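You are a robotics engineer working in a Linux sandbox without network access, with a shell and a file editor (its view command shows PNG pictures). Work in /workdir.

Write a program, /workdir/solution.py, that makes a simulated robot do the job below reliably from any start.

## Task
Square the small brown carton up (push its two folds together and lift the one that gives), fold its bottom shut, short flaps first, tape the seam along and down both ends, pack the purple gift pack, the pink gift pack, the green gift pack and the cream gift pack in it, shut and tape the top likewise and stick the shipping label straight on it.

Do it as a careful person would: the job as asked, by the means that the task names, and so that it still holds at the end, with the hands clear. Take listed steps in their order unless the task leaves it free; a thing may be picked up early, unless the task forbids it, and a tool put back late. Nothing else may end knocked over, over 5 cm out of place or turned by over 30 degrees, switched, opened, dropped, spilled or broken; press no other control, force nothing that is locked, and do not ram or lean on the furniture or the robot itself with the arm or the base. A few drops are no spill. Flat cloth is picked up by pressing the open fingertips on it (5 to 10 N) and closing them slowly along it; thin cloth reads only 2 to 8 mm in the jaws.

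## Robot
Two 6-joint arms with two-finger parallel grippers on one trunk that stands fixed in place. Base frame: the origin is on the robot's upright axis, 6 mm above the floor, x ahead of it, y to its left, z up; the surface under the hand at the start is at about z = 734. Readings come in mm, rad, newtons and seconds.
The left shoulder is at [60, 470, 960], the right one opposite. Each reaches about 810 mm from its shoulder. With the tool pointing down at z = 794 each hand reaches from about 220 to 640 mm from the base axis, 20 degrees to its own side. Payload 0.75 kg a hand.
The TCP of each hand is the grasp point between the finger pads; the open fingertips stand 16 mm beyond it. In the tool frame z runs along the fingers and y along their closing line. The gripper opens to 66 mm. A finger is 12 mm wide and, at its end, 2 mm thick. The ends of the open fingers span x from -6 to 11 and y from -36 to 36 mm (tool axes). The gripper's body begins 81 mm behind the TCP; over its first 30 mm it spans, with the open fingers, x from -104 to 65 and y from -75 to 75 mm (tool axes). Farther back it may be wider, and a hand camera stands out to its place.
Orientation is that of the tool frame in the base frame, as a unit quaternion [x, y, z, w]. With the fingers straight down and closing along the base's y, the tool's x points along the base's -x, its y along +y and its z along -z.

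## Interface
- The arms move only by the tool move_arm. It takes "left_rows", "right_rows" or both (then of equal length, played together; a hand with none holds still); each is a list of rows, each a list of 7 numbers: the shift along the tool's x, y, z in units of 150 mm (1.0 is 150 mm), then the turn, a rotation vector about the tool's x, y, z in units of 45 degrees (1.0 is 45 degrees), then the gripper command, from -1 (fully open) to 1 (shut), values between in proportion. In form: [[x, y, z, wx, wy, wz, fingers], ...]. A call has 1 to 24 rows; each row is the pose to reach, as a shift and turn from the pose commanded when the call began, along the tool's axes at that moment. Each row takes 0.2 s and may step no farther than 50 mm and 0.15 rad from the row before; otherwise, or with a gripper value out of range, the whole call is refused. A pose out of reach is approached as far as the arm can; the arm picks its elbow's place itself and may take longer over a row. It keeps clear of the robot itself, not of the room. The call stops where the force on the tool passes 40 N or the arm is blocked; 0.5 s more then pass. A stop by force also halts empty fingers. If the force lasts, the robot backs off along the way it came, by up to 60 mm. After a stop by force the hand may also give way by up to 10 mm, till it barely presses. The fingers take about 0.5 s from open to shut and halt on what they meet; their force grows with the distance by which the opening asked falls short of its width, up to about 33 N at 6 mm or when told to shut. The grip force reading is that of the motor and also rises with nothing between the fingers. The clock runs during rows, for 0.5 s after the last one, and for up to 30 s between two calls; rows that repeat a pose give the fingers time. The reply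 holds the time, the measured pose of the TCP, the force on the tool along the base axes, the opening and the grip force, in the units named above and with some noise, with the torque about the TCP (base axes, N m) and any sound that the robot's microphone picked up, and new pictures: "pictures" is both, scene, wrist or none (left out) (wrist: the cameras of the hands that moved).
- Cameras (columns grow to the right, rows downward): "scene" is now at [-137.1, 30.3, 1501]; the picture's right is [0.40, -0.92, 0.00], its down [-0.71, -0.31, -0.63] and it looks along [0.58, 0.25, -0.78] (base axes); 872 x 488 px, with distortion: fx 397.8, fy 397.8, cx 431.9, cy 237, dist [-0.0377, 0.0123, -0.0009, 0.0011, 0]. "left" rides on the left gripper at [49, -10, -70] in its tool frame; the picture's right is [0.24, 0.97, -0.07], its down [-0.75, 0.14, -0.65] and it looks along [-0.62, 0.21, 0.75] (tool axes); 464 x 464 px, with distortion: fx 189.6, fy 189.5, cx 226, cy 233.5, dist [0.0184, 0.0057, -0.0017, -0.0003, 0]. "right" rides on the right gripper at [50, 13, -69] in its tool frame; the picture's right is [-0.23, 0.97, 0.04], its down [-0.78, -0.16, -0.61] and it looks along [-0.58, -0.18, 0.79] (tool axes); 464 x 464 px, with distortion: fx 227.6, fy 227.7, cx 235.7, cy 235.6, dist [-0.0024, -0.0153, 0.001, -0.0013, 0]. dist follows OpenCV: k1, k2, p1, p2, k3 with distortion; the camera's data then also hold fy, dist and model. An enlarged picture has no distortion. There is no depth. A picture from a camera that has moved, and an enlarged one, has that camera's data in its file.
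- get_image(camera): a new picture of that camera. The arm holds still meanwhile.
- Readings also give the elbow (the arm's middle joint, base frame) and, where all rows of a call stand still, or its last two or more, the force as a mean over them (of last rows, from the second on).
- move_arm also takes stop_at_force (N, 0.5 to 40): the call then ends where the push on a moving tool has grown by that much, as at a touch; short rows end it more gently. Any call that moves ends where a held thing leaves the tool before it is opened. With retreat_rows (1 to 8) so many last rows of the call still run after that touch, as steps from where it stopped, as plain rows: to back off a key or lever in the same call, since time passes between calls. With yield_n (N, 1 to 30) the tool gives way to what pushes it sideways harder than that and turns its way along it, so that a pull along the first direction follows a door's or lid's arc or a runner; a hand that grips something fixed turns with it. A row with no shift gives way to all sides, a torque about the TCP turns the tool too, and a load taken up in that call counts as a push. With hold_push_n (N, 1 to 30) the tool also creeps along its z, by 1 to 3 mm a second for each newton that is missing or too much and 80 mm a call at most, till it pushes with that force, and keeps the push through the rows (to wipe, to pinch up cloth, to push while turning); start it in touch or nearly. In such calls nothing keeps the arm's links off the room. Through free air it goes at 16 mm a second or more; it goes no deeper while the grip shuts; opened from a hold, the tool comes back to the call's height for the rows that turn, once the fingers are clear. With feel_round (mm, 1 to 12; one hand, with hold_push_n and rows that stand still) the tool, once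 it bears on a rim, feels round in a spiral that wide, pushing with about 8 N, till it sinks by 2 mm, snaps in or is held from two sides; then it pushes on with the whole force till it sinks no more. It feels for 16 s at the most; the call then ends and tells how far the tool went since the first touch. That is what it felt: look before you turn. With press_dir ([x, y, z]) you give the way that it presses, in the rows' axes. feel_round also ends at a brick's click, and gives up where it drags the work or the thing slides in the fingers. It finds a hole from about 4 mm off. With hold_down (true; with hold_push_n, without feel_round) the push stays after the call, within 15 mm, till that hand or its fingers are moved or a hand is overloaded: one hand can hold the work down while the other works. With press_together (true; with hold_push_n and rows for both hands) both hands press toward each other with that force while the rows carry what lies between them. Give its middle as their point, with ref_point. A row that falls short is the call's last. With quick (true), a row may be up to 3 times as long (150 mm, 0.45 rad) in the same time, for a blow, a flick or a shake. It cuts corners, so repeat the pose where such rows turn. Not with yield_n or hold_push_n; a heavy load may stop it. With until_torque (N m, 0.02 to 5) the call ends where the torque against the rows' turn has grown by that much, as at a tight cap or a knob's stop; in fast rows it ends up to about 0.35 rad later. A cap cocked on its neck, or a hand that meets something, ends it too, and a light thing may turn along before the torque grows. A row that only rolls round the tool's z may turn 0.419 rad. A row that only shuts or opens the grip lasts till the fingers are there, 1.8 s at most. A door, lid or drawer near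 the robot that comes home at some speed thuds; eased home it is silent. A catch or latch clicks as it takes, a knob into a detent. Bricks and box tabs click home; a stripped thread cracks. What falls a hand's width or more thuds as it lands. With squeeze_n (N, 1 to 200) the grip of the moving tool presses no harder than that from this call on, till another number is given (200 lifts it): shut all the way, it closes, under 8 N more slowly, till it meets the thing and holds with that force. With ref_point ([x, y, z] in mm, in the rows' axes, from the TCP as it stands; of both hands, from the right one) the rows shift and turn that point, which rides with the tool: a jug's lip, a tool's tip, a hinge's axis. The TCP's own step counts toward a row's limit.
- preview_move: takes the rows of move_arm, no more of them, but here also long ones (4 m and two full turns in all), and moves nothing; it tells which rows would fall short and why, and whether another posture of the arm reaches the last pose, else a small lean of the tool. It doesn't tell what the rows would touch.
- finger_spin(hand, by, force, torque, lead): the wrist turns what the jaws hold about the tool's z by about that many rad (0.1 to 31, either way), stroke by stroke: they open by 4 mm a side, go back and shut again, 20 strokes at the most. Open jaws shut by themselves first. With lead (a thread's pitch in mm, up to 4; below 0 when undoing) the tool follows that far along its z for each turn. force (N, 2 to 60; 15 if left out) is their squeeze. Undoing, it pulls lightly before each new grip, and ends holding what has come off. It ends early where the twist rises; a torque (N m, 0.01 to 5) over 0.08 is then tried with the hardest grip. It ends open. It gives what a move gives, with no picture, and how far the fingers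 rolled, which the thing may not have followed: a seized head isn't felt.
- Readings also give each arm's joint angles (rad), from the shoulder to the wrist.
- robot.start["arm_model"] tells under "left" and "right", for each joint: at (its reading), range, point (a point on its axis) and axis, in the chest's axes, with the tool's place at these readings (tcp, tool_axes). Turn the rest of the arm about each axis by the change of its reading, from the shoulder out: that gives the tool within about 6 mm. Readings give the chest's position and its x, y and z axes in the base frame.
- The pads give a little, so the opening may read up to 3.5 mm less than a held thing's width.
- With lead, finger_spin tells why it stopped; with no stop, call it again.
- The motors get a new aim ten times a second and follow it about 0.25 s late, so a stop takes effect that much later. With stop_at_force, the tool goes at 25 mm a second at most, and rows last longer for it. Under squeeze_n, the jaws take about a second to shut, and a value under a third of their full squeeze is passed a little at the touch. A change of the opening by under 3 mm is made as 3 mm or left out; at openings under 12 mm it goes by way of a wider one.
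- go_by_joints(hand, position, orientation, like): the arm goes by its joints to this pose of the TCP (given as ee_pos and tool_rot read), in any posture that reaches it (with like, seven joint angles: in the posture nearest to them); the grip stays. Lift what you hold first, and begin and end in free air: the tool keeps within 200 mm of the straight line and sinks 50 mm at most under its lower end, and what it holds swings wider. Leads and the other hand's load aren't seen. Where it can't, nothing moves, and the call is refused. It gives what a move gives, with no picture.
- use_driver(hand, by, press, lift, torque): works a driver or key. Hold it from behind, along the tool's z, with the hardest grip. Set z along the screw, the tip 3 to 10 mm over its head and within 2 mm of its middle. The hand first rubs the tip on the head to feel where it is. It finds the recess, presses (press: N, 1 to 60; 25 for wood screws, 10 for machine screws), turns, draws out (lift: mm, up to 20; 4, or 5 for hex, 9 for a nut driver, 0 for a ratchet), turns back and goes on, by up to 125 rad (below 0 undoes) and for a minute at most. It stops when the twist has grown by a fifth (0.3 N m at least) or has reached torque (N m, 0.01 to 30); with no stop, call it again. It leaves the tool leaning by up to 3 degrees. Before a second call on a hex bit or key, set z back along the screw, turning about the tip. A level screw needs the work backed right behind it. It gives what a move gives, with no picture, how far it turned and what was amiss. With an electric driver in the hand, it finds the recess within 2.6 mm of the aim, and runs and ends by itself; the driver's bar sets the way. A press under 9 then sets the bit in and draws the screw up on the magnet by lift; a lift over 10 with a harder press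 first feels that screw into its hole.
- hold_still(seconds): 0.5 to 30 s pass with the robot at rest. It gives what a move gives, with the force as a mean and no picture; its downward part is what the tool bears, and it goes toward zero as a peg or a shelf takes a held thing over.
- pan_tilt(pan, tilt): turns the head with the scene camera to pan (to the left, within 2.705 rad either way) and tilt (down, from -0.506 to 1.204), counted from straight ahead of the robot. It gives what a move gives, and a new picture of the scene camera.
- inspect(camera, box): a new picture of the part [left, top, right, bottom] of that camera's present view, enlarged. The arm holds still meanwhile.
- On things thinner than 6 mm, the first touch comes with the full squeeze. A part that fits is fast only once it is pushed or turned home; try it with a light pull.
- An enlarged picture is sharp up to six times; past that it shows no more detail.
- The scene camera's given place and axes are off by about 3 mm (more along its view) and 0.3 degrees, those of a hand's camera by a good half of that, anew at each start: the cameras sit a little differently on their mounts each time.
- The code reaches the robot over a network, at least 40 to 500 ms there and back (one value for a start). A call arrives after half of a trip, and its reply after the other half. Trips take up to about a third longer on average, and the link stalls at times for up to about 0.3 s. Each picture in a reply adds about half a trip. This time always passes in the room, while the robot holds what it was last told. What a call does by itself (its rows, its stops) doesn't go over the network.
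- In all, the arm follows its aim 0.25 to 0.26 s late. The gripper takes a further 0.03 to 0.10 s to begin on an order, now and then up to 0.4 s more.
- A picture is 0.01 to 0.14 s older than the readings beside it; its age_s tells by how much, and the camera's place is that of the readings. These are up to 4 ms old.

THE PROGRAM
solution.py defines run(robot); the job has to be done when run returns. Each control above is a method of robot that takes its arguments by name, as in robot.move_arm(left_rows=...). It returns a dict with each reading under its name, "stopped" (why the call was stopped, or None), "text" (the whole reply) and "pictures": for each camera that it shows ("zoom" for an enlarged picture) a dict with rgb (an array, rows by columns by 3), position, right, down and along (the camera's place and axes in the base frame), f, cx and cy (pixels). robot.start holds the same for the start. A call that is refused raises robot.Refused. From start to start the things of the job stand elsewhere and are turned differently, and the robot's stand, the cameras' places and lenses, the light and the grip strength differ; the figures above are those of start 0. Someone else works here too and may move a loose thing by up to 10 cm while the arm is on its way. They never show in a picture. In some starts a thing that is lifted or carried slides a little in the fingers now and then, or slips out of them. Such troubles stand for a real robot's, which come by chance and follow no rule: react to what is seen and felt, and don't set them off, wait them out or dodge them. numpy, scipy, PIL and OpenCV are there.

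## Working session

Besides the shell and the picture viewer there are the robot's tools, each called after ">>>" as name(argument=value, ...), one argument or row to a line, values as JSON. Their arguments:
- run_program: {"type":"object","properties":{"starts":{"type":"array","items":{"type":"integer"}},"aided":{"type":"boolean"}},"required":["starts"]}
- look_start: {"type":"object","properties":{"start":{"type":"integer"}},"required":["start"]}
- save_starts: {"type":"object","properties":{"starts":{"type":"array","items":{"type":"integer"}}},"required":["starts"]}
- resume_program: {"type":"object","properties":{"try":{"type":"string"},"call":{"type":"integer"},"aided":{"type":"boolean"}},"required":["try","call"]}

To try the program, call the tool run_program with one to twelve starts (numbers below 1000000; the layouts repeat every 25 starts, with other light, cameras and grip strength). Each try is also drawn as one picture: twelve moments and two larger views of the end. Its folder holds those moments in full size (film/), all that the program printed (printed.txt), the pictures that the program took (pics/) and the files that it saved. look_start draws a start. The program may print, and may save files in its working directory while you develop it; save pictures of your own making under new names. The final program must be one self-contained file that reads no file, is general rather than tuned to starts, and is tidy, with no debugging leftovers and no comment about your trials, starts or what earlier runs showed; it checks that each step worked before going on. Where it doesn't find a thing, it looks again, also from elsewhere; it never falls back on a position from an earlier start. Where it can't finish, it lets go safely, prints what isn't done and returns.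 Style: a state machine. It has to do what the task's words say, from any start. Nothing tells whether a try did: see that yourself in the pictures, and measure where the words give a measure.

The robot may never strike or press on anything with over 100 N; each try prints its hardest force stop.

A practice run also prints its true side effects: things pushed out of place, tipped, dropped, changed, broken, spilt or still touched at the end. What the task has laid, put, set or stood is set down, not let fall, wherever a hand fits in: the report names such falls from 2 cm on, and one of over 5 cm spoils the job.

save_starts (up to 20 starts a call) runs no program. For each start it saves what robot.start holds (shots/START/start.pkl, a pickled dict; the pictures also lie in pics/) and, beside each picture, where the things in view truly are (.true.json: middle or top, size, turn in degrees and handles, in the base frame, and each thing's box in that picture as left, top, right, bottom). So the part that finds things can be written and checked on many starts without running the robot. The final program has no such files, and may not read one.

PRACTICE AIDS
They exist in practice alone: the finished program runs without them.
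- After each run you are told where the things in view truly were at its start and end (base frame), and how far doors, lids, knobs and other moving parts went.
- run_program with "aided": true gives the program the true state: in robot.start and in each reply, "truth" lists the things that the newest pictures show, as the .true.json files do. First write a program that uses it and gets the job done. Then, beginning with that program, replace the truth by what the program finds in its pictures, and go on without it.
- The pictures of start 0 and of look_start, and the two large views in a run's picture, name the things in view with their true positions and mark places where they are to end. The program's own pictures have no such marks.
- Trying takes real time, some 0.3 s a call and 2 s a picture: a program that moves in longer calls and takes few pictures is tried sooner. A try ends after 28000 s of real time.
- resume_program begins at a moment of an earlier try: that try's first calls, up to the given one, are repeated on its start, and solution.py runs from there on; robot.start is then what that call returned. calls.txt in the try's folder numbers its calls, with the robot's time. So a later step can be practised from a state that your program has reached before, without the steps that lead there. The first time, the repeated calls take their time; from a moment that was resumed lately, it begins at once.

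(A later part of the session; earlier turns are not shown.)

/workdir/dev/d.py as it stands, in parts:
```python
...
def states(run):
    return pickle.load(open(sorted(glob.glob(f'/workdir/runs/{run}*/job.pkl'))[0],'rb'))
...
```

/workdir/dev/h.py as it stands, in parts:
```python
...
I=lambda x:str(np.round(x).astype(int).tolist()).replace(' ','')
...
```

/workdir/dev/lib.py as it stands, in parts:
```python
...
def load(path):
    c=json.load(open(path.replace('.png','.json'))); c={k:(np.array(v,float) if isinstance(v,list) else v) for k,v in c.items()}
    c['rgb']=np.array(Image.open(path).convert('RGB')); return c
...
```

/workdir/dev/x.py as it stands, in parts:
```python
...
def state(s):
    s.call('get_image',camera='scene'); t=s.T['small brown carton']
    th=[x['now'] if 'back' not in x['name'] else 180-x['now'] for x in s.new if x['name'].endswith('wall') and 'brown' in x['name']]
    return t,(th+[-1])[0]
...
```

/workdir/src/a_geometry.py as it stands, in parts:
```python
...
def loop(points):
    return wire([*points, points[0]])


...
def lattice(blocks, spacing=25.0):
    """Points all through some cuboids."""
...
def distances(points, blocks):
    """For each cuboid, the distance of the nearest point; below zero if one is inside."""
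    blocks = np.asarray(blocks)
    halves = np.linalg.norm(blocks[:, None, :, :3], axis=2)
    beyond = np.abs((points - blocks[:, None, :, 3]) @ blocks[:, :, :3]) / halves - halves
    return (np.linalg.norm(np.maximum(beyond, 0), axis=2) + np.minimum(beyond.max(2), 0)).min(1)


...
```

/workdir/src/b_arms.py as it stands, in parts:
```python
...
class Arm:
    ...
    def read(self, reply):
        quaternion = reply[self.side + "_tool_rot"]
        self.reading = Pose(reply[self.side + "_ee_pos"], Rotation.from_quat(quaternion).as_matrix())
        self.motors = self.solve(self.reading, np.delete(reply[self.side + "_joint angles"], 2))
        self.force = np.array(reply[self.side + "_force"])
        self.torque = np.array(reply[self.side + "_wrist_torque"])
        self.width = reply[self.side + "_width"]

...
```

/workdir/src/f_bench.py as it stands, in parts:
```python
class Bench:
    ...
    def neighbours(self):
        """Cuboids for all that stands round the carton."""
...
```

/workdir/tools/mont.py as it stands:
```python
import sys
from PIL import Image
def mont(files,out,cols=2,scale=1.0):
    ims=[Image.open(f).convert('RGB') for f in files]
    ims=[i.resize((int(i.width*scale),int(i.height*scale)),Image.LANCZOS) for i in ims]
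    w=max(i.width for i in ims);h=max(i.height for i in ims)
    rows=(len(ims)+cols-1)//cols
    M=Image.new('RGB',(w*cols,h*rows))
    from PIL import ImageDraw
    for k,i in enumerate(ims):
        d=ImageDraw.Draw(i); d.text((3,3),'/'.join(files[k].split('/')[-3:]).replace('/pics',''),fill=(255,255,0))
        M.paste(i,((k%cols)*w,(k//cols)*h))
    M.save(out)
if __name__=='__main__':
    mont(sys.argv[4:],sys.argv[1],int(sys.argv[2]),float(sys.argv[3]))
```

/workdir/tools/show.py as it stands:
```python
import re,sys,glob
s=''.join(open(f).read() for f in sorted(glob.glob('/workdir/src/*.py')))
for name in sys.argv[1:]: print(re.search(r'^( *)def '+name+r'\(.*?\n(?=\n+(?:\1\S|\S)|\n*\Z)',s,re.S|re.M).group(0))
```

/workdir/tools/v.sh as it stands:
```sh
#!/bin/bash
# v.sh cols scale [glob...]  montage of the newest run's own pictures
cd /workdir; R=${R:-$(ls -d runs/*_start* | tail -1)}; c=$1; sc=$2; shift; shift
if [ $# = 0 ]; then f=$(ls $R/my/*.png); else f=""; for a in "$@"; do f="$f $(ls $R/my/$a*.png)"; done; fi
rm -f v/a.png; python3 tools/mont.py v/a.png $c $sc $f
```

```bash
cd /workdir && cat src/f_bench.py src/d_things.py; cat dev/d.py; cat tools/op.py
```

```text
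class Bench:
    """What is known of the bench and the things on it. The see_ methods bring it up to date."""

    PLATFORM = box((-400, 178), (-800, 800), (780, 833))
    SIDE_WALL = box((-400, 1000), (600, 700), (600, 1700))

    def __init__(self, eyes):
        self.eyes = eyes
        self.table = 738.0
        self.white = self.base = self.carton = self.gun = self.label = None
        self.packs, self.pack_size = {}, Pack.SIZE

    def pack_blocks(self):
        return [solid for frame in self.packs.values() for solid in moved(frame, Pack.shape(self.pack_size))]

    def neighbours(self):
        """Cuboids for all that stands round the carton."""
        blocks = [self.PLATFORM, self.SIDE_WALL, *self.pack_blocks()]
        if self.gun:
            blocks += moved(self.gun, Gun.BULK)
        if self.label:
            back_row = box((self.label.p[0] + 130, 1200), (-900, 900), (600, self.table + 330))
            blocks += [*moved(self.label, Label.FEEDER), back_row]
        return blocks

    def obstacles(self):
        top = box((100, 1000), (-900, 900), (600, self.table))
        return [top, *self.neighbours(), *(self.carton.blocks() if self.carton else [])]

    def roomiest(self, liked, frames, points):
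        """Of the frames, the one nearest to `liked` that keeps these points of it clear of the neighbours."""
        neighbours = self.neighbours()
        return max(frames, key=lambda f: min(12, distances(f @ points, neighbours).min()) - vec(*f.gap(liked)) @ (0.1, 20))

    def see_flat_carton(self, measure_table=False):
        def finder(view):
            _, base = find_flat_carton(view, self.white, grid(180, 240, 10) + (420, 90, self.table))
            numbers, share = fit([self.eyes.close(Carton.lying(base, 2).blocks(), 25)], lambda n: Carton.lying(level(*n), 2).blocks(),
                                 (*base.p, base.yaw), (15, 15, 10 if measure_table else 0.1, 5), (10, 7, 4, 2, 1.2))
            return level(*numbers) if share > 0.35 else None

        self.base = self.eyes.seek("flat carton", finder)
        self.carton, self.table = Carton.lying(self.base, 2), self.base.p[2]

    def see_lying_carton(self):
        for reach in (50, 130):
            view = self.eyes.close(Carton.lying(self.base, 25).blocks(), reach)
            base, corner, share = find_lying_carton([view], self.base, reach)
            if share > 0.4:
                self.base, self.carton = base, Carton.lying(base, corner)
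                return
        self.see_flat_carton()

    def see_carton(self, guess=None, loose=(), reach=24):
        guess = guess or self.carton
        carton, share = find_carton([self.eyes.close(guess.blocks(), reach)], guess, reach, loose)
        if share < 0.5:
            farther = find_carton([self.eyes.close(guess.blocks(), 120)], guess, 120, loose)
            carton, share = max((carton, share), farther, key=lambda found: found[1])
        if share < 0.4:
            raise Trouble("the carton does not look as it should")
        self.carton = carton
        return carton

    def pack_in(self, view, colour):
        """The frame and the size of a pack that lies on the bench, or None."""
        places = grid(290, 420, 6) + (490, 230, self.table + self.pack_size[2])
        score, top = find_pack(view, self.white + Pack.TONES[colour], self.pack_size, places)

        def frame(numbers):
            return level(*numbers[:2], self.table + numbers[5], numbers[2])

        close = self.eyes.close(moved(top, Pack.shape(self.pack_size))).unprinted(top.p)
        numbers, share = fit([close], lambda n: moved(frame(n), Pack.shape(n[3:] - 2 * Z)),
                             (*top.p[:2], top.yaw, *self.pack_size), (15, 15, 10, 5, 2, 2), (10, 7, 4, 2, 1.2))
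        return (frame(numbers), numbers[3:]) if score > 0.1 and share > 0.4 else None

    def see_pack(self, colour):
        self.packs[colour], size = self.eyes.seek(f"{colour} gift pack", lambda view: self.pack_in(view, colour))
        return size

    def see_gun(self):
        def finder(view):
            score, gun = find_gun(view, grid(250, 300, 6) + (480, -330, self.table + Gun.HEIGHT))
            gun, share = slide([self.eyes.close(moved(gun, Gun.BULK))], Gun.SHAPE, gun, (12, 7, 4, 2, 1.2))
            return gun if score > 0.15 and share > 0.45 else None

        self.gun = self.eyes.seek("tape gun", finder)

    def see_label(self):
        def finder(view):
            score, label = find_label(view, grid(200, 300, 7) + (630, -200, self.table + Label.HEIGHT))
            label, share = slide([self.eyes.close(moved(label, Label.EDGE))], Label.EDGE, label)
            return label if score > 0.3 and share > 0.5 else None

        self.label = self.eyes.seek("shipping label", finder)

    def still_there(self, arm, shape, frame):
        """Where the hand's own camera sees a thing that should lie at `frame`."""
        found, share = slide([self.eyes.wrist(arm).unprinted(frame.p)], shape, frame, (10, 7, 4, 2, 1.5))
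        if share < 0.35:
            raise Trouble("a thing is no longer where it was")
        return found


# ---------------------------------------------------------------- the things' shapes

@dataclass(frozen=True, eq=False)
class Carton:
    """The carton. Its frame lies amid the walls, y along the long ones, z toward the upper flaps.

    `corner` is the angle between the walls; `upper` tells how far each flap of SIDES is folded in."""

    frame: Pose
    corner: float = 90.0
    upper: tuple = (0.0, 0.0, 0.0, 0.0)
    lower: float = 0.0

    LONG, SHORT, CARD, FLAP, SLOT, LID = 240.0, 170.0, 3.5, 86.0, 6.0, 52.3
    SIDES = {"left": 47.0, "right": 47.0, "front": 50.5, "back": 50.5}

    @staticmethod
    def lying(base, corner):
        """The carton as it lies on its front wall; `base` is on the table under that wall's middle."""
        middle = vec(sin(corner), -cos(corner), 0) * Carton.SHORT / 2 + X * Carton.CARD
        return Carton(base @ Pose(R=aim(-X, y=Y)) @ Pose(middle), corner)

    @property
    def seam(self):
        """The frame amid the shut lid, x along the seam."""
        return self.frame @ level(0, 0, self.LID, -90)

    def folded(self, folds):
        return replace(self, upper=tuple(folds.get(index, fold) for index, fold in enumerate(self.upper)))

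    def hinge(self, side):
        """The frame of an upper flap's crease: x along it, y inward, z up."""
        across = vec(sin(self.corner), -cos(self.corner), 0)
        sign = 1 if side in ("right", "front") else -1
        if side in ("left", "right"):
            middle, inward = -sign * Y * self.LONG / 2, sign * vec(-across[1], across[0], 0)
        else:
            middle, inward = -sign * across * self.SHORT / 2, sign * X
        axes = np.column_stack([(inward[1], -inward[0], 0), inward, Z])
        return self.frame @ Pose(middle - inward * self.CARD / 2 + Z * self.SIDES[side], axes)

    def blocks(self):
        """Four upper flaps, four walls and four lower flaps, each in the order of SIDES."""
        uppers, walls, lowers = [], [], []
        for (side, height), fold in zip(self.SIDES.items(), self.upper):
            crease = self.hinge(side)
            width = self.SHORT if side in ("left", "right") else self.LONG
            size, out = (width - self.SLOT, self.CARD, self.FLAP), Pose(Z * self.FLAP / 2)
            uppers.append(block(crease @ Pose(R=turn(X, -fold)) @ out, size))
            walls.append(block(crease @ Pose(-Z * height), (width, self.CARD, 2 * height)))
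            lowers.append(block(crease @ Pose(-2 * Z * height, turn(X, 180 + self.lower)) @ out, size))
        return uppers + walls + lowers

    def on_flap(self, side, fold, out, along, tip, axes):
        """The hand with its point `tip` on a flap's outside, `out` mm from the crease; `axes` are in the crease's frame."""
        spot = (along, self.CARD / 2 + out * sin(fold) - self.CARD * cos(fold), out * cos(fold) + self.CARD * sin(fold))
        return self.hinge(side) @ Pose.placing(tip, spot, axes)

    def pinch(self, side, along, out, facing, lean=0.0, fold=0.0):
        """The hand with a flap between its fingers."""
        axes = aim(X * sin(lean) - Z * cos(lean), x=X * facing)
        return self.hinge(side) @ Pose(R=turn(X, -fold)) @ Pose.placing((0, 0, 16), (along, 0, out), axes)

    def pad(self, side, fold, out, along, facing, tilt, lean, width=4.0):
        """The hand with the pad of its outer finger on a flap."""
        axes = turn(X, -tilt) @ aim(X * sin(lean) - Z * cos(lean), x=X * facing)
        return self.on_flap(side, fold, out, along, (0, facing * width / 2, 16), axes)

    def fork(self, side, fold, out, along, facing, slope=None, swing=0.0):
        """The open hand with one finger on a flap; with no slope given, the other backs the wall under it."""
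        if slope is None:
            slope = min(75.0, math.degrees(math.acos((out * sin(fold) - self.CARD * cos(fold) + 7.5) / 67)))
        axes = aim(vec(0, sin(slope), -cos(slope)), x=X * facing) @ turn(Y, swing)
        return self.on_flap(side, fold, out, along, (2, -34 * facing, 16), axes)

    def poke(self, fold, out, along, slope):
        """The shut hand, slanting in from behind, with its tip on the back flap."""
        return self.on_flap("back", fold, out, along, (-4, 0, 16), aim(vec(0, sin(slope), -cos(slope)), x=Z))


class Pack:
    """A gift pack. Its frame lies amid its top, x along it. The tones are counted from white."""

    SIZE = vec(138, 47.5, 35)
    TONES = {"purple": (-0.3, 0.23, -0.34), "pink": (-0.22, 0.48, -0.04),
             "green": (-0.35, -0.48, 0.02), "cream": (-0.12, 0.07, 0.17)}

    @staticmethod
    def shape(size):
        return [block(Pose(-Z * size[2] / 2), size)]


class Gun:
    """The tape gun's shape. Its frame lies amid the roll: x away from the handle, z up as it lies."""

    HEIGHT = 29.0
    ROLLER = vec(105.5, -60.5, 0)
    SHAPE = [box((-189, -61), (-40, -18), (-15, 13)), *loop(circle((0, 0, 24), 54.0, 28)),
             *loop(circle((0, 0, 24), 37.7, 24)), *loop(circle(ROLLER + 25 * Z, 12.5, 8))]
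    BULK = [box((-190, -60), (-41, -17), (-16, 16)), box((40, 105), (-60, -20), (-29, 26)), box((93, 118), (-73, -48), (-29, 26)),
            *(block(level(0, 0, 0, yaw), (108, 45, 58)) for yaw in (0, 45, 90, 135))]
    GRIP = Pose.placing((2, 0, 16), (-75, -29, -12), aim(X * sin(2) - Z * cos(2), y=-Y))
    RED = np.array([*circle((0, 0, 24), 24, 8), *[(x, -29, 15) for x in range(-180, -75, 14)]])


class Label:
    """The label on its feeder. Its frame lies amid the label, x along it and into the feeder."""

    HEIGHT, LENGTH, WIDTH = 75.0, 114.0, 76.0
    EDGE = loop(CORNERS[[0, 2, 6, 4], :3] * (LENGTH / 2, WIDTH / 2, 0))
    FEEDER = box((-24, 82), (-58.5, 58.5), (-HEIGHT, -1))
    WHITE = np.array([(x, y, 0) for x in (-45, -15, 15, 45) for y in (-30, 0, 30)])
    DARK = np.array([*[(x, y, 0) for x in (-5, 25, 55) for y in (-48, 48)], (70, -30, 0), (70, 0, 0), (70, 30, 0)])

"""harness for the real program: logs calls, pictures, fits and pickles the job at each state"""
import sys,time,copyreg,traceback; sys.path.insert(0,'/workdir/dev')
import h
from h import *
class Tap:
    def __init__(s,robot,n=0):
        s.r=robot; s.start=robot.start; s.Refused=robot.Refused; s.n=n; s.T={}; s.new={}; s.job=None; s.full=open('full.txt','w',buffering=1); os.makedirs('my',exist_ok=True); s.peak=0; s.pics=True
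    def __reduce__(s): return (int,())
    def __getattr__(s,name):
        def f(**k):
            fr=[x for x in traceback.extract_stack() if x.filename.endswith('g_job.py')]
            r=getattr(s.r,name)(**k); s.n+=1; arms=s.job.rig.arms
            if 'left_ee_pos' in r:
                for a in arms: a.read(r); s.peak=max(s.peak,np.linalg.norm(a.force))
            if r.get('pictures'): s.new={t['name']:t for t in r.get('truth') or []}; s.T.update(s.new)
            for n,c in r.get('pictures',{}).items() if s.pics else ():
                Image.fromarray(c['rgb']).save(f'my/{s.n:03d}_{n}.png',compress_level=1)
                json.dump({**{a:(b.tolist() if hasattr(b,'tolist') else b) for a,b in c.items() if a!='rgb'},'shift':s.job.eyes.shift.tolist(),'state':getattr(s.job.state,'__name__',''),'arms':{a.side:dict(p=a.reading.p.tolist(),R=a.reading.R.tolist(),q=a.joints.tolist(),w=a.width,off=a.camera_offset.tolist()) for a in arms},'truth':s.new},open(f'my/{s.n:03d}_{n}.json','w'))
            print(f"#{s.n} L{fr[-1].lineno if fr else 0} {name}",*[f"{a.side[0]} p{I(a.pose.p)} F{I(a.force)} w{a.width} q{I(np.degrees(a.joints))}" for a in arms if a.side+'_rows' in k or k.get('hand')==a.side],file=s.full)
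            if name not in('inspect','get_image'):
                ex=[l[:160] for l in r['text'].split('\n') if not l.startswith(('time_s','left_','right_','chest','head pan','left joints allow','right joints allow','stops so far'))]
                if ex:
                    print('   !!',ex,file=s.full); ex=[l for l in ex if 'as much as was asked' not in l and not re.fullmatch('heard:( rip,?| snap,?)+',l)]
                    if ex: print(f'   #{s.n} L{fr[-1].lineno if fr else 0} !!',*[re.sub(r'\(the readings.*|; the commanded.*|, approached as far as the arm can','',l) for l in ex])
            if name=='go_by_joints': print(f'   #{s.n} swing')
            return r
        return f
NOTE=[]
def watch(tap):
    def wrap(name,fmt):
        f=getattr(h,name); f=getattr(f,'inner',f)
        def g(*a,**k):
            r=f(*a,**k)
            try: NOTE.append(f'#{tap.n}'+fmt(r,*a))
            except Exception as e: NOTE.append(f'#{tap.n}{name}?{type(e).__name__}')
            return r
        g.inner=f; setattr(h,name,g)
    def near(F):
        c=[(np.linalg.norm(F@o-vec(*t['centre'])),F@o-t['centre']) for n,t in tap.new.items() if 'centre' in t and 'goal' not in n for o in [vec(-37,-10,0) if 'gun' in n else vec(0,0,-t['size'][2]/2) if 'pack' in n else vec(0,0,0)]]
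        c=[x for x in c if x[0]<60]
        return I(min(c,key=lambda x:x[0])[1]) if c else ''
    def cart(r,*a):
        o=f'C{r[1]:.2f} '+cstr(r[0])
        if 'small brown carton' in tap.new:
            t=truecarton(tap.new,r[0]); e=np.abs(np.r_[r[0].frame.p-t.frame.p,2*wrapped(r[0].frame.yaw-t.frame.yaw),r[0].corner-t.corner,(vec(*r[0].upper)-t.upper)*.7])
            o=f'C{r[1]:.2f}'+(I(r[0].upper) if a[3] else '')+(f'th{t.corner:.0f}' if abs(t.corner-90)>4 else '')+(' ERR '+cstr(r[0],t) if e.max()>5 else '')
        return o
    def held(r,views,shape,frame,pivot,*a):
        d=frame.inverse()@r[0]; o=f'H{r[1]:.2f}{I(d@pivot-pivot)}{I(np.degrees(rotvec(d.R)))}'
        if len(shape)>1 and 'red tape gun' in tap.new: o+='rollerErr'+I(r[0]@Gun.ROLLER-truegun(tap.new['red tape gun'],r[0])@(Gun.ROLLER+(37,10,0)))
        return o+(near(r[0]) if len(shape)==1 else '')
    wrap('find_tape',lambda r,*a:'T'+''.join('.<>#'[a+2*b] for a,b in r).replace('#####','='))
    wrap('find_carton',cart); wrap('find_held',held)
    wrap('slide',lambda r,*a:f'S{r[1]:.2f}'+near(r[0]))
    wrap('find_lying_carton',lambda r,*a:f'Ly{r[2]:.2f} th{r[1]:.0f}'+near(r[0]))
    wrap('calibrate',lambda r,*a:f'cal{r[2]:.2f} '+' '.join(str(np.degrees(z)).replace('  ',' ') for z in r[0].values())+I(r[1]))
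    for n in('find_flat_carton','find_pack','find_gun','find_label'): wrap(n,lambda r,*a,n=n:f'{n[5]}{r[0]:.2f}')
def states(run):
    return pickle.load(open(sorted(glob.glob(f'/workdir/runs/{run}*/job.pkl'))[0],'rb'))
def main(resume=None,until=None,hook=None):
    def run(robot):
        sys.stdout=open('out.txt','w',buffering=1); tap=Tap(robot,resume[1] if resume else 0); log={}
        if resume:
            log={k:v for k,v in states(resume[0]).items() if k<=tap.n}; job=pickle.loads(log[tap.n]); job.rig.robot=tap
        else: job=Job(tap)
        tap.job=job; watch(tap)
        try:
            if hook: hook(job)
            while True:
                w=job.eyes.wide
                if w: job.eyes.wide=copy.copy(w); job.eyes.wide.tones=None
                log[tap.n]=pickle.dumps(job); job.eyes.wide=w; pickle.dump(log,open('job.pkl','wb'))
                if not job.state or job.state.__name__==until or sum(job.failures.values())>getattr(job,'most',6): break
                n,name,t0=tap.n,job.state.__name__,time.process_time(); tap.peak=0; NOTE.clear()
                try: job.step()
                finally: print(f'@{n} {name} F{tap.peak:.0f} {time.process_time()-t0:.0f}s',*NOTE)
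            print(f'@{tap.n} END',job.to_do[:1])
        except Exception: print(traceback.format_exc()[-900:])
    return run
"""compact trace of the openings in runs"""
import sys,glob,re
for r in [r for a in sys.argv[1:] for r in sorted(glob.glob(f'/workdir/runs/{a}*'))]:
    b=[(int(l.split()[0][1:]),l.split()[1]) for l in open(r+'/out.txt') if l[0]=='@']; L={int(l.split()[0][1:]):l for l in open(r+'/full.txt') if l[0]=='#'}
    for (a,n),(e,_) in zip(b,b[1:]):
        if n!='open_carton': continue
        g=lambda k,s:[list(map(int,x.split(','))) for x in (re.findall(s+r' p\[(\S+)\] F\[(\S+)\]',L[k]) or [()])[0]]
        l0,r0=g(a+7,'l')[0],g(a+8,'r')[0]
        print(r[-10:],a,'L',l0,'R',r0,*[f'{v[0][1]-r0[1]},{v[0][2]-r0[2]}'+(f'F{-v[1][1]}' if v[1][1]<-6 else '') for k in range(a+10,min(e,a+34)) for v in [g(k,'r')] if v and v[0][2]-r0[2]<130])
```

```bash
cd /workdir && cat src/e_finding.py; cat tools/f.sh tools/s.py tools/dryall.sh; nproc
```

```text
# ---------------------------------------------------------------- finding things

def ramp(values, low, high):
    return np.clip((values - low) / (high - low), 0, 1).astype(np.float32)


def likely(view, places, image, share=0.4):
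    """Those places round which the image is strong."""
    strength = view.at(view.pixels(places), cv2.GaussianBlur(image, (0, 0), 12 * view.scale(places.mean(0))))
    return places[strength >= share * strength.max()]


def slide(views, shape, frame, reaches=(7.0, 4.0, 2.0, 1.2)):
    """Refine the place and the turn of a rigid thing that stands level."""
    def placed(numbers):
        return frame.turned(Z, numbers[2]).shifted((*numbers[:2], 0))

    numbers, share = fit(views, lambda n: moved(placed(n), shape), (0, 0, 0), (15, 15, 10), reaches)
    return placed(numbers), share


def white_tone(view, table):
    """The tone of white paper, from the brightest things at the back of the bench."""
    tones = view.at(view.pixels(grid(250, 400, 8) + (720, 50, table)), cv2.GaussianBlur(view.tones, (0, 0), 1.0))
    return np.median(tones[tones[:, 0] >= np.percentile(tones[:, 0], 92)], axis=0)


def likeness(view, tone, spread):
    apart = (cv2.GaussianBlur(view.tones, (0, 0), 1.2) - tone) / spread
    return np.exp(-0.5 * (apart ** 2).sum(-1)).astype(np.float32)


def dark_lines(view, places):
    """An image that is strong near thin dark lines, such as slots and print."""
    patch = np.ones((2 * round(6 * view.scale(places.mean(0))) + 1,) * 2, np.uint8)
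    lines = cv2.morphologyEx(cv2.GaussianBlur(view.tones[..., 0], (0, 0), 0.6), cv2.MORPH_BLACKHAT, patch)
    return 0.15 + ramp(cv2.dilate(lines, patch), 0.08, 0.3) * (1 - view.hidden())


def find_flat_carton(view, white, places):
    brown = np.maximum(likeness(view, white + (-0.5, 0.25, 0.33), (0.3, 0.15, 0.14)), 0.7 * view.hidden())
    slots = np.array([(x, -50, 8) for x in (-125, -100, -75, 75, 100, 125)])
    paint = [(grid(120, 180, 30) - 85 * Y, brown), (slots, dark_lines(view, places))]
    shape = Carton.lying(Pose(), 2).blocks()
    _, base = search(view, shape, places, range(-48, 49, 4), 12, paint)
    return search(view, shape, grid(20, 20, 5) + base.p, base.yaw + np.arange(-4, 4.1), 5, paint)


def find_pack(view, tone, size, places):
    suits = likeness(view, tone, (0.2, 0.12, 0.08))
    around = np.array([*[(x, y, 0) for x in (-40, 0, 40) for y in (-45, 45)], (-90, 0, 0), (90, 0, 0)])
    paint = [(grid(56, 16, 16), np.maximum(suits, 0.5 * view.hidden())), (around, 1 - suits),
             (grid(36, 4, 6), dark_lines(view, places))]
    return search(view, Pack.shape(size), likely(view, places, suits, 0.2), range(-90, 90, 9), 6, paint)


def find_gun(view, places):
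    red = ramp(view.tones[..., 1], 0.7, 1.2)
    return search(view, Gun.SHAPE, likely(view, places, red, 0.6), range(-180, 180, 5), 7, [(Gun.RED, red)])


def find_label(view, places):
    tones = cv2.GaussianBlur(view.tones, (0, 0), 1.0)
    middle = np.median(view.at(view.pixels(places))[:, 0])
    white, dark = ramp(tones[..., 0], middle, middle + 0.4), ramp(tones[..., 0], middle, middle - 0.4)
    paint = [(Label.WHITE, white), (Label.DARK, dark)]
    return search(view, [*Label.EDGE, Label.FEEDER], likely(view, places, white), range(-48, 49, 8), 7, paint)


def find_lying_carton(views, base, reach):
    """The base and the corner angle of a half open carton near `base`, and the share of its edges found."""
    corners = range(2, 63, 6)
    for step in (10, 4):
        yaws = base.yaw + np.arange(-3, 4) * step / 2.5
        found = [(*search(views[0], Carton.lying(Pose(), corner).blocks(), grid(reach, reach, step) + base.p, yaws, step), corner)
                 for corner in corners]
        _, base, corner = max(found, key=lambda f: f[0])
        reach, corners = 12, np.arange(max(2, corner - 4), corner + 5, 2)
    numbers, share = fit(views, lambda n: Carton.lying(level(*n[:4]), n[4]).blocks(),
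                         (*base.p, base.yaw, corner), (10, 10, 0.2, 5, 5))
    return level(*numbers[:4]), numbers[4], share


def find_carton(views, guess, reach, loose):
    """A standing carton within `reach` mm of a guess, and the share of its edges found.

    The flaps numbered in `loose` are looked for anew; the others are about as in the guess."""
    view, frame = views[0], guess.frame
    corners = [guess.corner] if abs(guess.corner - 90) < 5 else np.arange(max(8, guess.corner - 30), guess.corner + 31, 5)
    for step in (8, 4) if reach > 30 else (4,):
        turns = round(reach / step / 1.5)
        found = [(*search(view, replace(guess, frame=Pose(), corner=corner).blocks(), grid(reach, reach, step) + frame.p,
                          frame.yaw + np.arange(-turns, turns + 1) * step / 2.5, step), corner) for corner in corners]
        _, frame, corner = max(found, key=lambda f: f[0])
        reach, corners = 12, [c for c in corners if abs(c - corner) < 9]
    carton = replace(guess, frame=frame, corner=corner)
    for index in loose:
        carton = find_flap(view, carton, index)

    def build(numbers):
        return Carton(level(*numbers[:4]), numbers[4], tuple(numbers[5:]), guess.lower)

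    numbers, share = fit(views, lambda n: build(n).blocks(), (*frame.p, frame.yaw, corner, *carton.upper),
                         (10, 10, 0.2, 5, 3, 2, 2, 2, 2))
    return build(numbers), share


def find_flap(view, carton, index):
    """The carton with one upper flap folded as far as the picture shows."""
    blurred = cv2.GaussianBlur(view.tones, (0, 0), 1.5 * view.scale(carton.frame.p))
    found = []
    for change in range(-45, 46, 3):
        trial = carton.folded({index: carton.upper[index] + change})
        blocks = trial.blocks()[:8]
        edges = Outline(view, [blocks[index]]).of([blocks[index]])
        edges = edges[view.sees(edges.mean(1), blocks)]
        found.append(((view.contrast(edges, blurred, 3.0) - 0.4).sum() / (len(edges) + 8) - 0.001 * abs(change), trial))
    return max(found, key=lambda f: f[0])[1]


def find_held(views, shape, frame, pivot, spread):
    """A thing in a hand, which may have slid and turned about `pivot`: its frame and the share of its edges found."""
    def placed(numbers):
        return frame @ Pose.placing(pivot, pivot + numbers[:3], from_rotvec(np.radians(numbers[3:])))

    trials = [vec(x, 0, 0, 0, pitch, 0) for x in np.linspace(-2, 2, 5) * spread[0] for pitch in np.arange(-30, 45, 2.0)]
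    scores = np.zeros(len(trials))
    for view in views:
        outline = Outline(view, moved(frame, shape))
        edges = np.array([outline.of(moved(placed(trial), shape)) for trial in trials])
        scores += view.contrast(edges, cv2.GaussianBlur(view.tones, (0, 0), 3.0), 3.0).sum(1)
    numbers, share = fit(views, lambda n: moved(placed(n), shape), trials[scores.argmax()], spread, (7, 5, 3, 2, 1.5))
    return placed(numbers), share


def find_tape(view, face, places):
    """For places along a face's x axis: whether there is tape to the left of it, and whether to the right."""
    spots = face @ np.array([[(x, y, 0) for y in (-60, 60, -7, 7)] for x in places], float)
    warmth = view.at(view.pixels(spots), cv2.GaussianBlur(view.tones, (0, 0), 1.5))[..., 1:].sum(-1)
    card = np.median(warmth[:, :2], axis=0).max()
    return warmth[:, 2:] > card + 0.25


def camera_offset(arm, views):
    """How far a hand's camera truly sits from its given place, by the open fingers in views in the tool's frame."""
    edges = [piece for side in (1, -1) for piece in wire(arm.FINGER_EDGE * (1, side, 1))]
    return fit(views, lambda by: moved(Pose(-by), edges), (0, 0, 0), (2, 2, 2), (5, 3, 2, 1, 0.5))[0]


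def calibrate(sightings, blocks):
    """The zero errors of the arms' joints, and the shift of the things, that make hand pictures match the things.

    A sighting is an arm, the readings of its joints, and a view taken at them."""
    arms = list(dict.fromkeys(arm for arm, _, _ in sightings))
    trials = np.radians(list(itertools.product(np.arange(-7.5, 7.6, 1.25), repeat=3)))
    scores = {arm: 0.0 for arm in arms}
    for arm, motors, view in sightings:
        _, fore, wrist, tool = arm.chain(motors)
        axes = np.array([fore.R[:, 2], fore.R[:, 1], tool.R[:, 2]]) * arm.signs[3:, None]
        edges = Outline(view, blocks, 40.0).of(blocks) - wrist.p
        edges = np.einsum("nij,kej->nkei", Rotation.from_rotvec(-trials @ axes).as_matrix(), edges) + wrist.p
        scores[arm] += view.contrast(edges, cv2.GaussianBlur(view.tones, (0, 0), 2.0), 7.0).sum(1)
    mounts = [arm.forward(motors).inverse() @ view.frame for arm, motors, view in sightings]

    def build(numbers):
        errors = numbers[3:].reshape(-1, 6)
        for (arm, motors, view), mount, play in zip(sightings, mounts, errors[len(arms):]):
            view.frame = arm.forward(motors + errors[arms.index(arm)] + play) @ mount
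        return moved(Pose(numbers[:3]), blocks)

    guess = np.concatenate([(0, 0, 0), *[(0, 0, 0, *trials[scores[arm].argmax()]) for arm in arms], np.zeros(6 * len(sightings))])
    spread = np.r_[4, 4, 4, np.radians([1, 1, 1, 3, 3, 3] * len(arms) + [0.15, 0.15, 0.2, 0.3, 0.3, 0.3] * len(sightings))]
    numbers, share = fit([view for _, _, view in sightings], build, guess, spread, (16, 12, 9, 6, 4, 2.5, 2))
    return dict(zip(arms, numbers[3:].reshape(-1, 6))), numbers[:3], share


class Eyes:
    """The cameras' pictures as views in the frame that the arms work in."""

    AHEAD, ASIDE = (0.0, 0.87), ((0.35, 0.8), (-0.35, 0.8))

    def __init__(self, rig):
        self.rig = rig
        self.shift = np.zeros(3)
        self.wide = None

    def view(self, picture):
        return View(picture, Pose(self.shift), [solid for arm in self.rig.arms for solid in arm.blocks()])

    def scene(self, head=None):
        reply = self.rig.call("pan_tilt", pan=head[0], tilt=head[1]) if head else self.rig.call("get_image", camera="scene")
        self.wide = self.view(reply["pictures"]["scene"])
        return self.wide

    def close(self, blocks, margin=40.0):
        """An enlarged view of some cuboids."""
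        corners = np.concatenate([CORNERS @ solid.T for solid in blocks])
        pixels, margin = self.wide.pixels(corners), margin * self.wide.scale(corners.mean(0))
        low = np.clip(pixels.min(0) - margin, 0, self.wide.size - 40)
        high = np.clip(pixels.max(0) + margin, low + 30, self.wide.size - 1)
        return self.view(self.rig.call("inspect", camera="scene", box=[int(v) for v in (*low, *high)])["pictures"]["zoom"])

    def wrist(self, arm):
        picture = self.rig.call("get_image", camera=arm.side)["pictures"][arm.side]
        return View(picture, arm.pose @ Pose(arm.camera_offset) @ arm.reading.inverse(), arm.finger_blocks())

    def seek(self, name, finder):
        """What the finder finds in the scene; where it finds nothing, the head turns to look again."""
        found = finder(self.scene())
        for head in self.ASIDE:
            if found is None:
                found = finder(self.scene(head))
                self.scene(self.AHEAD)
        if found is None:
            raise Trouble(f"the {name} is not to be seen")
        return found

#!/bin/bash
# f.sh from to : calls of the newest run
cd /workdir; R=${R:-$(ls -d runs/*_start* | tail -1)}
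awk -v a=$1 -v b=$2 '/^#/{n=substr($1,2)+0} n>=a&&n<=b' $R/full.txt | grep -v -E 'inspect|get_image' | sed "${Q:-s/ q\[[^]]*\]//g}" | sed 's/ move_arm//;s/ t=[0-9.]*//;s/ w6[0-9.]*//g;s/(the readings.*//' | cut -c1-150
"""short summary of the newest n runs"""
import sys,glob,re
a=sys.argv[1:] or ['1']; runs=sorted(glob.glob('/workdir/runs/*_start*'))
runs=runs[-int(a[0]):] if len(a[0])<3 else [r for r in runs if r.split('/')[-1][:3] in a]
for r in runs:
    print('==',r.split('/')[-1]); low={}; line=[]
    try: L=open(r+'/out.txt').read().split('\n')
    except OSError: print(open(r+'/printed.txt').read()[-800:]); continue
    bad=False
    for l in L:
        if not l.startswith('@'):
            if l: print(' ',re.sub(r' \(the readings.*','',l)[:170]); bad=not l.startswith(' ')
            continue
        for k,v in re.findall(r'#\d+([A-Za-z]+)(\d\.\d\d)',l): low[k]=min(low.get(k,9),float(v))
        head=l.split(' #')[0]; notes=[n for n in l.split(' #')[1:] if re.search(r'ERR|Ly|\dT.*[.<>]|\dH.*roller|\dX|cal',n) or bad]
        F=re.search(r' F(\d+)',head)
        notes=[re.sub(r' \[.*\](\[)',r'\1',n) if 'cal' in n else n for n in notes]
        if notes or bad or 'END' in l or F and int(F[1])>27: print(' ',re.sub(r' \d+s$','',head),*['#'+n for n in notes])
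        bad=False
    print('  low',*[f'{k}{v:.2f}' for k,v in low.items()])
#!/bin/bash
cd /workdir; export OMP_NUM_THREADS=1 OPENBLAS_NUM_THREADS=1
(python3 tools/dry2.py 0 1 2 3 4 5 > /tmp/d1.txt 2>&1 & python3 tools/dry2.py 6 7 8 9 10 11 > /tmp/d2.txt 2>&1; wait); cat /tmp/d1.txt /tmp/d2.txt
2
```

```bash
cd /workdir && grep -n "open_carton\|check_opened" runs/095_start2/out.txt; R=runs/095_start2; awk -F'[# ]' '/^#/{n=$2} (n>=55&&n<=87)||(n>=103&&n<=134)' $R/full.txt | sed -E 's/ q\[[^]]*\]//g; s/ w[0-9.]+//g; s/move_arm //' | cut -c1-150
```

```text
4:open_carton: the hands did not meet the folds
5:@55 open_carton F16 0s #59S0.68[3,3,-4]
6:check_opened: the carton has not opened
7:@87 check_opened F4 1s #88Ly0.65 th2[3,3,-4]
10:open_carton: stopped in row 4 (right hand): the force on the tool passed its limit at 40 N (the readings are from after the stop)
11:@103 open_carton F35 0s #107S0.61[3,3,-4]
12:check_opened: the carton has not opened
13:@134 check_opened F4 1s #135Ly0.67 th2[2,2,-4]
15:@150 open_carton F27 0s #154S0.64[2,3,-4]
16:@180 check_opened F5 1s #183Ly0.68 th19[3,2,-4]
#55 L158 inspect
#56 L185 l p[399,253,837] F[2,0,3]
#57 L185 r p[368,-198,841] F[-1,-1,2]
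#58 L186 l p[400,252,796] F[1,-1,3] r p[369,-195,801] F[0,0,4]
#59 L165 inspect
#60 L188 l p[398,254,764] F[-1,0,3] r p[368,-194,770] F[-1,-1,3]
#61 L190 l p[400,254,744] F[-3,1,5]
   !! ["stopped in row 11 (left hand): the force on the tool changed by as much as was asked; the commanded pose now lies on the row's line, as far al
#62 L190 r p[370,-190,746] F[1,2,1]
   !! ["stopped in row 12 (right hand): the force on the tool changed by as much as was asked; the commanded pose now lies on the row's line, as far a
#63 L193 l p[400,253,744] F[-1,1,3]
#64 L194 r p[372,-186,756] F[-4,-3,2]
#65 L197 r p[372,-184,755] F[-3,-2,2]
#66 L197 r p[373,-180,754] F[-3,-2,2]
#67 L197 r p[372,-178,754] F[-4,-2,3]
#68 L197 r p[372,-175,753] F[-4,-2,3]
#69 L197 r p[373,-172,753] F[-4,-4,2]
#70 L197 r p[374,-169,753] F[-4,-4,3]
#71 L197 r p[373,-166,754] F[-5,-3,2]
#72 L197 r p[373,-162,753] F[-3,-2,3]
#73 L197 r p[373,-160,753] F[-4,-3,2]
#74 L197 r p[375,-157,753] F[-4,-3,2]
#75 L197 r p[375,-154,753] F[-5,-4,2]
#76 L197 r p[375,-150,753] F[-4,-4,2]
#77 L197 r p[376,-147,752] F[-4,-4,2]
#78 L197 r p[375,-145,753] F[-4,-4,3]
#79 L197 r p[375,-142,752] F[-4,-3,2]
#80 L197 r p[375,-139,753] F[-4,-5,3]
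#81 L197 r p[375,-136,754] F[-3,-4,3]
#82 L48 r p[376,-134,755] F[0,2,2]
#83 L50 r p[376,-154,832] F[5,4,-4]
#84 L51 r p[283,-472,1081] F[4,0,2]
#85 L48 l p[400,243,749] F[-4,-9,12]
#86 L50 l p[403,268,822] F[6,-1,-2]
#87 L51 l p[281,471,1079] F[0,0,-5]
#103 L158 inspect
#104 L185 l p[377,242,839] F[2,0,2]
#105 L185 r p[341,-208,840] F[1,1,3]
#106 L186 l p[379,240,799] F[2,-1,2] r p[342,-208,801] F[0,0,3]
#107 L165 inspect
#108 L188 l p[378,241,765] F[-2,1,1] r p[344,-207,768] F[1,1,2]
#109 L190 l p[379,240,743] F[0,0,4]
   !! ["stopped in row 12 (left hand): the force on the tool changed by as much as was asked; the commanded pose now lies on the row's line, as far al
#110 L190 r p[346,-206,742] F[-3,2,6]
   !! ["stopped in row 13 (right hand): the force on the tool changed by as much as was asked; the commanded pose now lies on the row's line, as far a
#111 L193 l p[380,239,744] F[0,1,2]
#112 L194 r p[348,-205,750] F[-3,-3,3]
#113 L197 r p[348,-201,749] F[-3,-3,3]
#114 L197 r p[348,-198,748] F[-2,-3,2]
#115 L197 r p[349,-195,748] F[-3,-4,2]
#116 L197 r p[348,-193,747] F[-3,-4,4]
#117 L197 r p[349,-189,747] F[-3,-4,3]
#118 L197 r p[349,-187,747] F[-3,-5,2]
#119 L197 r p[350,-186,747] F[-4,-8,4]
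#120 L197 r p[351,-185,746] F[-4,-9,5]
#121 L197 r p[351,-183,746] F[-3,-11,3]
#122 L201 r p[346,-181,753] F[-1,-10,-4]
#123 L206 r p[353,-179,765] F[3,-14,-4]
#124 L206 r p[355,-177,785] F[-2,-16,-3]
#125 L206 r p[358,-174,803] F[-2,-23,-2]
#126 L206 r p[362,-169,823] F[-2,-29,1]
#127 L206 r p[367,-161,845] F[-2,-35,4]
#128 L209 r p[368,-161,845] F[2,0,-2]
   !! ['stopped in row 4 (right hand): the force on the tool passed its limit at 40 N (the readings are from after the stop); the commanded pose is no
#129 L48 r p[371,-168,843] F[0,-7,1]
#130 L50 r p[370,-185,922] F[0,1,-4]
#131 L51 r p[282,-469,1082] F[4,1,2]
#132 L48 l p[389,244,750] F[-2,-7,9]
#133 L50 l p[391,267,822] F[5,-2,-3]
#134 L51 l p[279,470,1079] F[0,-1,-4]
```

```bash
cd /workdir && cat > tools/op.py <<'E'
"""compact trace of the openings in runs"""
import sys,glob,re
for r in [r for a in sys.argv[1:] for r in sorted(glob.glob(f'/workdir/runs/{a}*'))]:
    b=[(int(l.split()[0][1:]),l.split()[1],l) for l in open(r+'/out.txt') if l[0]=='@']
    T=open(r+'/full.txt').read(); L={int(l.split()[0]):l for l in ('\n'+T).split('\n#')[1:]}
    for (a,n,_),(e,_,nxt) in zip(b,b[1:]):
        if n!='open_carton': continue
        g=lambda k,s:[list(map(int,x.split(','))) for x in (re.findall(s+r' p\[(\S+)\] F\[(\S+)\]',L[k]) or [()])[0]]
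        t=[k for k in range(a+1,e) if 'as much as was asked' in L[k]]
        if len(t)<2: print(r[-10:],a,'no touch'); continue
        l0,r0=g(t[0],'l'),g(t[1],'r'); z=r0[0]
        print(r[-10:],a,'L',l0[0][2],l0[1][2],'R',z[2],r0[1][2],'|',*[f'{v[0][1]-z[1]},{v[0][2]-z[2]}'+(f'F{-v[1][1]}' if v[1][1]<-6 else '') for k in range(t[1]+1,min(e,a+44)) for v in [g(k,'r')] if v and v[0][2]-z[2]<130 and (v[1][1]<-6 or k<t[1]+4)],'=>',re.findall(r'th\d+',nxt))
E
python3 tools/op.py 091 092 095; cat runs/095_start2/*.txt | grep -i -m5 "table\|surface"; ls runs/095_start2
```

```text
092_start0 55 L 747 0 R 750 3 | 1,9 1,9 54,9F8 => ['th2']
092_start0 107 L 747 5 R 751 6 | 1,9 2,10 => ['th2']
092_start0 162 L 747 5 R 750 4 | 1,7 1,8 37,8F11 => ['th2']
092_start0 214 L 747 8 R 750 2 | 2,9 2,9 55,9F7 => ['th2']
092_start1 54 L 752 3 R 747 5 | 0,8 1,8 => ['th2']
092_start1 103 L 752 2 R 747 4 | 0,10 1,10 => ['th2']
092_start1 141 L 752 3 R 747 8 | 0,6 1,6 23,5F8 23,5F11 24,5F13 25,10F14 27,24F19 32,49F11 40,73F14 52,94F18 60,105F22 => ['th19']
092_start4 54 L 760 4 R 756 6 | 0,7 1,8 15,11F9 16,11F11 16,10F13 17,16F18 21,34F16 27,56F9 36,77F9 49,98F13 58,110F17 => ['th18']
095_start0 55 L 747 4 R 750 4 | 3,9 6,9 22,7F7 23,6F9 24,6F15 26,10F14 28,21F17 32,45F13 40,67F18 53,91F19 61,103F24 84,129F10 => ['th18']
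095_start1 54 L 752 6 R 747 9 | 5,10 7,9 24,6F7 24,6F10 25,6F13 25,10F13 27,26F19 32,50F11 39,70F15 51,93F19 60,105F25 => ['th19']
095_start2 55 L 744 5 R 746 1 | 4,10 6,9 => ['th2']
095_start2 103 L 743 4 R 742 6 | 1,8 5,7 20,5F8 21,4F9 23,4F11 25,11F10 27,23F14 29,43F16 32,61F23 37,81F29 45,103F35 38,101F7 => ['th2']
095_start2 150 L 743 4 R 742 5 | 3,10 6,10 21,7F8 22,7F9 22,7F13 24,13F12 26,24F18 31,50F12 38,70F15 51,95F18 60,106F24 => ['th19']
calls.txt
film
film.png
full.txt
job.pkl
my
out.txt
pics
printed.txt
solution.py
```

```bash
cd /workdir && R=runs/095_start2 tools/v.sh 2 0.8 059_ 107_; python3 - <<'E'
import json
for n in('059','107'):
    d=json.load(open(f'/workdir/runs/095_start2/my/{n}_zoom.json'))
    for k,t in d['truth'].items(): print(n,k,{a:b for a,b in t.items() if a in('centre','size','turn','top')})
E
```

```text
059 small brown carton {'centre': [387.0, 109.0, 733.0], 'size': [240.0, 101.0, 4.0]}
059 purple gift pack {'centre': [564.0, 496.0, 749.0], 'size': [134.0, 46.0, 35.0]}
059 small brown carton inside {'top': [342.0, 112.0, 819.0], 'size': [228.0, 158.0]}
059 pink gift pack {'centre': [241.0, 331.0, 749.0], 'size': [134.0, 46.0, 35.0]}
059 green gift pack {'centre': [319.0, 455.0, 749.0], 'size': [134.0, 46.0, 35.0]}
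059 cream gift pack {'centre': [480.0, 399.0, 749.0], 'size': [134.0, 46.0, 35.0]}
059 shipping label {'centre': [634.0, -121.0, 806.0], 'size': [76.0, 114.0, 0.0]}
059 red tape gun {'centre': [402.0, -305.0, 760.0], 'size': [307.0, 125.0, 58.0]}
059 small brown carton left wall {'centre': [389.0, 144.0, 740.0]}
059 small brown carton right wall {'centre': [373.0, -96.0, 736.0]}
059 small brown carton left bottom flap {'centre': [300.0, 150.0, 740.0]}
059 small brown carton back wall {'centre': [376.0, -60.0, 743.0]}
059 small brown carton left top flap {'centre': [479.0, 138.0, 740.0]}
059 small brown carton right bottom flap {'centre': [283.0, -89.0, 736.0]}
059 small brown carton right top flap {'centre': [463.0, -101.0, 736.0]}
059 small brown carton back bottom flap {'centre': [282.0, -54.0, 743.0]}
107 small brown carton {'centre': [365.0, 97.0, 733.0], 'size': [240.0, 101.0, 4.0]}
107 purple gift pack {'centre': [564.0, 496.0, 749.0], 'size': [134.0, 46.0, 35.0]}
107 small brown carton inside {'top': [320.0, 101.0, 819.0], 'size': [228.0, 158.0]}
107 pink gift pack {'centre': [241.0, 331.0, 749.0], 'size': [134.0, 46.0, 35.0]}
107 green gift pack {'centre': [319.0, 455.0, 749.0], 'size': [134.0, 46.0, 35.0]}
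107 cream gift pack {'centre': [480.0, 399.0, 749.0], 'size': [134.0, 46.0, 35.0]}
107 shipping label {'centre': [634.0, -121.0, 806.0], 'size': [76.0, 114.0, 0.0]}
107 small brown carton left wall {'centre': [368.0, 132.0, 740.0]}
107 small brown carton right wall {'centre': [349.0, -107.0, 736.0]}
107 red tape gun {'centre': [409.0, -313.0, 760.0], 'size': [307.0, 125.0, 58.0]}
107 small brown carton left top flap {'centre': [457.0, 126.0, 740.0]}
107 small brown carton left bottom flap {'centre': [278.0, 139.0, 740.0]}
107 small brown carton back wall {'centre': [352.0, -72.0, 743.0]}
107 small brown carton right top flap {'centre': [439.0, -114.0, 736.0]}
107 small brown carton back bottom flap {'centre': [258.0, -65.0, 743.0]}
107 small brown carton back top flap {'centre': [446.0, -79.0, 743.0]}
```

View /workdir/v/a.png

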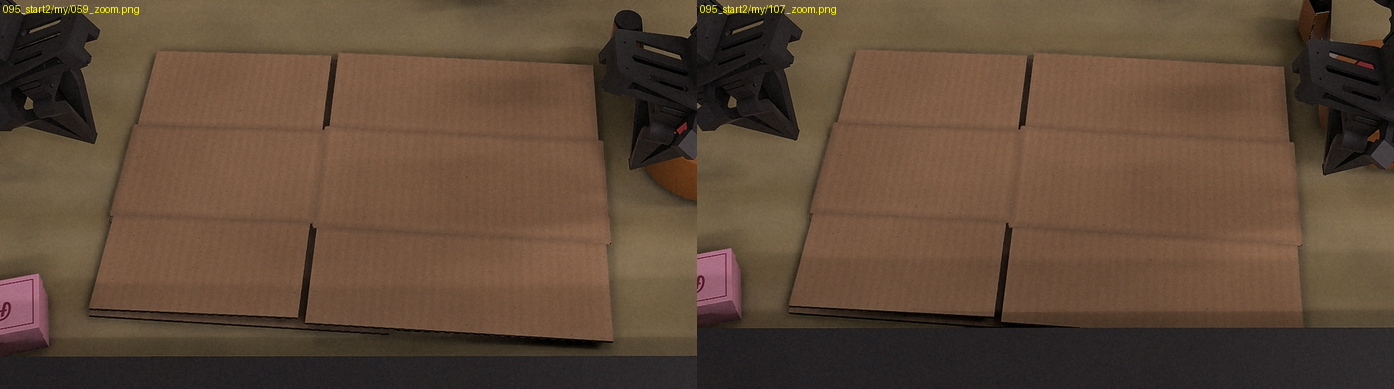

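```bash
cd /workdir && head -16 runs/095_start2/out.txt | cut -c1-200; cat > /tmp/t.py <<'E'
import sys; sys.path.insert(0,'/workdir/dev')
from d import *
S=states('095_start2'); print(sorted(S)[:12])
for n in sorted(S)[2:9]:
    job=pickle.loads(S[n]); b=job.bench
    sheet = lattice(loop([(137, 122, 5), (137, -292, 5), (-137, -292, 5), (-137, 122, 5)]))
    hands = lattice([box((-25, 15), (130, 175), (35, 35)), box((-30, 20), (-358, -300), (55, 55))])
    nb=b.neighbours()
    print(n,job.state.__name__,I(b.base.p),round(b.base.yaw,1),'gun',I(b.gun.p),round(b.gun.yaw),'sheet',I(np.sort(distances(b.base@sheet,nb))[:3]),'hands',I(np.sort(distances(b.base@hands,nb))[:3]))
E
python3 /tmp/t.py; python3 tools/show.py distances lattice grid
```

```text
@0 survey F12 3s #6f0.55 #8p0.30 #10p0.33 #12p0.39 #14p0.51 #16g0.78 #17S0.86[10,-7,-1] #18l0.69 #19S0.74[9,-6,-1]
@19 calibrate_arms F7 5s #40cal0.69 [ 1.7 0.4 0.1 -4.1 -1.9 -1.9] [-0.5 1.4 -1.4 0.5 0.8 -0.6][-6,8,-1] #41f0.55
@42 place_carton F13 2s #43f0.57 #48S0.69[3,3,-4] #54f0.56
open_carton: the hands did not meet the folds
@55 open_carton F16 0s #59S0.68[3,3,-4]
check_opened: the carton has not opened
@87 check_opened F4 1s #88Ly0.65 th2[3,3,-4]
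@90 place_carton F11 2s #91f0.57 #96S0.66[3,3,-4] #102f0.55
   #128 L209 !! stopped in row 4 (right hand): the force on the tool passed its limit at 40 N 
open_carton: stopped in row 4 (right hand): the force on the tool passed its limit at 40 N (the readings are from after the stop)
@103 open_carton F35 0s #107S0.61[3,3,-4]
check_opened: the carton has not opened
@134 check_opened F4 1s #135Ly0.67 th2[2,2,-4]
@137 place_carton F12 2s #138f0.56 #143S0.63[2,3,-4] #149f0.55
@150 open_carton F27 0s #154S0.64[2,3,-4]
@180 check_opened F5 1s #183Ly0.68 th19[3,2,-4]
[0, 19, 42, 55, 87, 90, 103, 134, 137, 150, 180, 183]
42 place_carton [437,169,729] -12.5 gun [424,-275,759] 57 sheet [34,39,53] hands [0,43,44]
55 open_carton [390,112,729] -3.8 gun [424,-275,759] 57 sheet [13,16,26] hands [-4,4,13]
87 check_opened [390,112,729] -3.8 gun [424,-275,759] 57 sheet [13,16,26] hands [-4,4,13]
90 place_carton [390,113,729] -3.9 gun [424,-275,759] 57 sheet [14,15,27] hands [-4,4,14]
103 open_carton [368,100,729] -4.3 gun [424,-275,759] 57 sheet [12,20,20] hands [8,8,28]
134 check_opened [368,100,729] -4.3 gun [424,-275,759] 57 sheet [12,20,20] hands [8,8,28]
137 place_carton [379,103,729] -2.8 gun [424,-275,759] 57 sheet [5,24,27] hands [-4,6,10]
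def distances(points, blocks):
    """For each cuboid, the distance of the nearest point; below zero if one is inside."""
    blocks = np.asarray(blocks)
    halves = np.linalg.norm(blocks[:, None, :, :3], axis=2)
    beyond = np.abs((points - blocks[:, None, :, 3]) @ blocks[:, :, :3]) / halves - halves
    return (np.linalg.norm(np.maximum(beyond, 0), axis=2) + np.minimum(beyond.max(2), 0)).min(1)

def lattice(blocks, spacing=25.0):
    """Points all through some cuboids."""
    points = []
    for solid in blocks:
        cuts = [np.linspace(-1, 1, math.ceil(2 * half / spacing) + 1) for half in np.linalg.norm(solid[:, :3], axis=0)]
        points.append(np.array(list(itertools.product(*cuts, [1.0]))) @ solid.T)
    return np.concatenate(points)

def grid(reach_x, reach_y, step):
    xs, ys = (np.arange(-round(r / step), round(r / step) + 1) * step for r in (reach_x, reach_y))
    return np.stack(np.broadcast_arrays(xs[:, None], ys, 0.0), -1).reshape(-1, 3)
```

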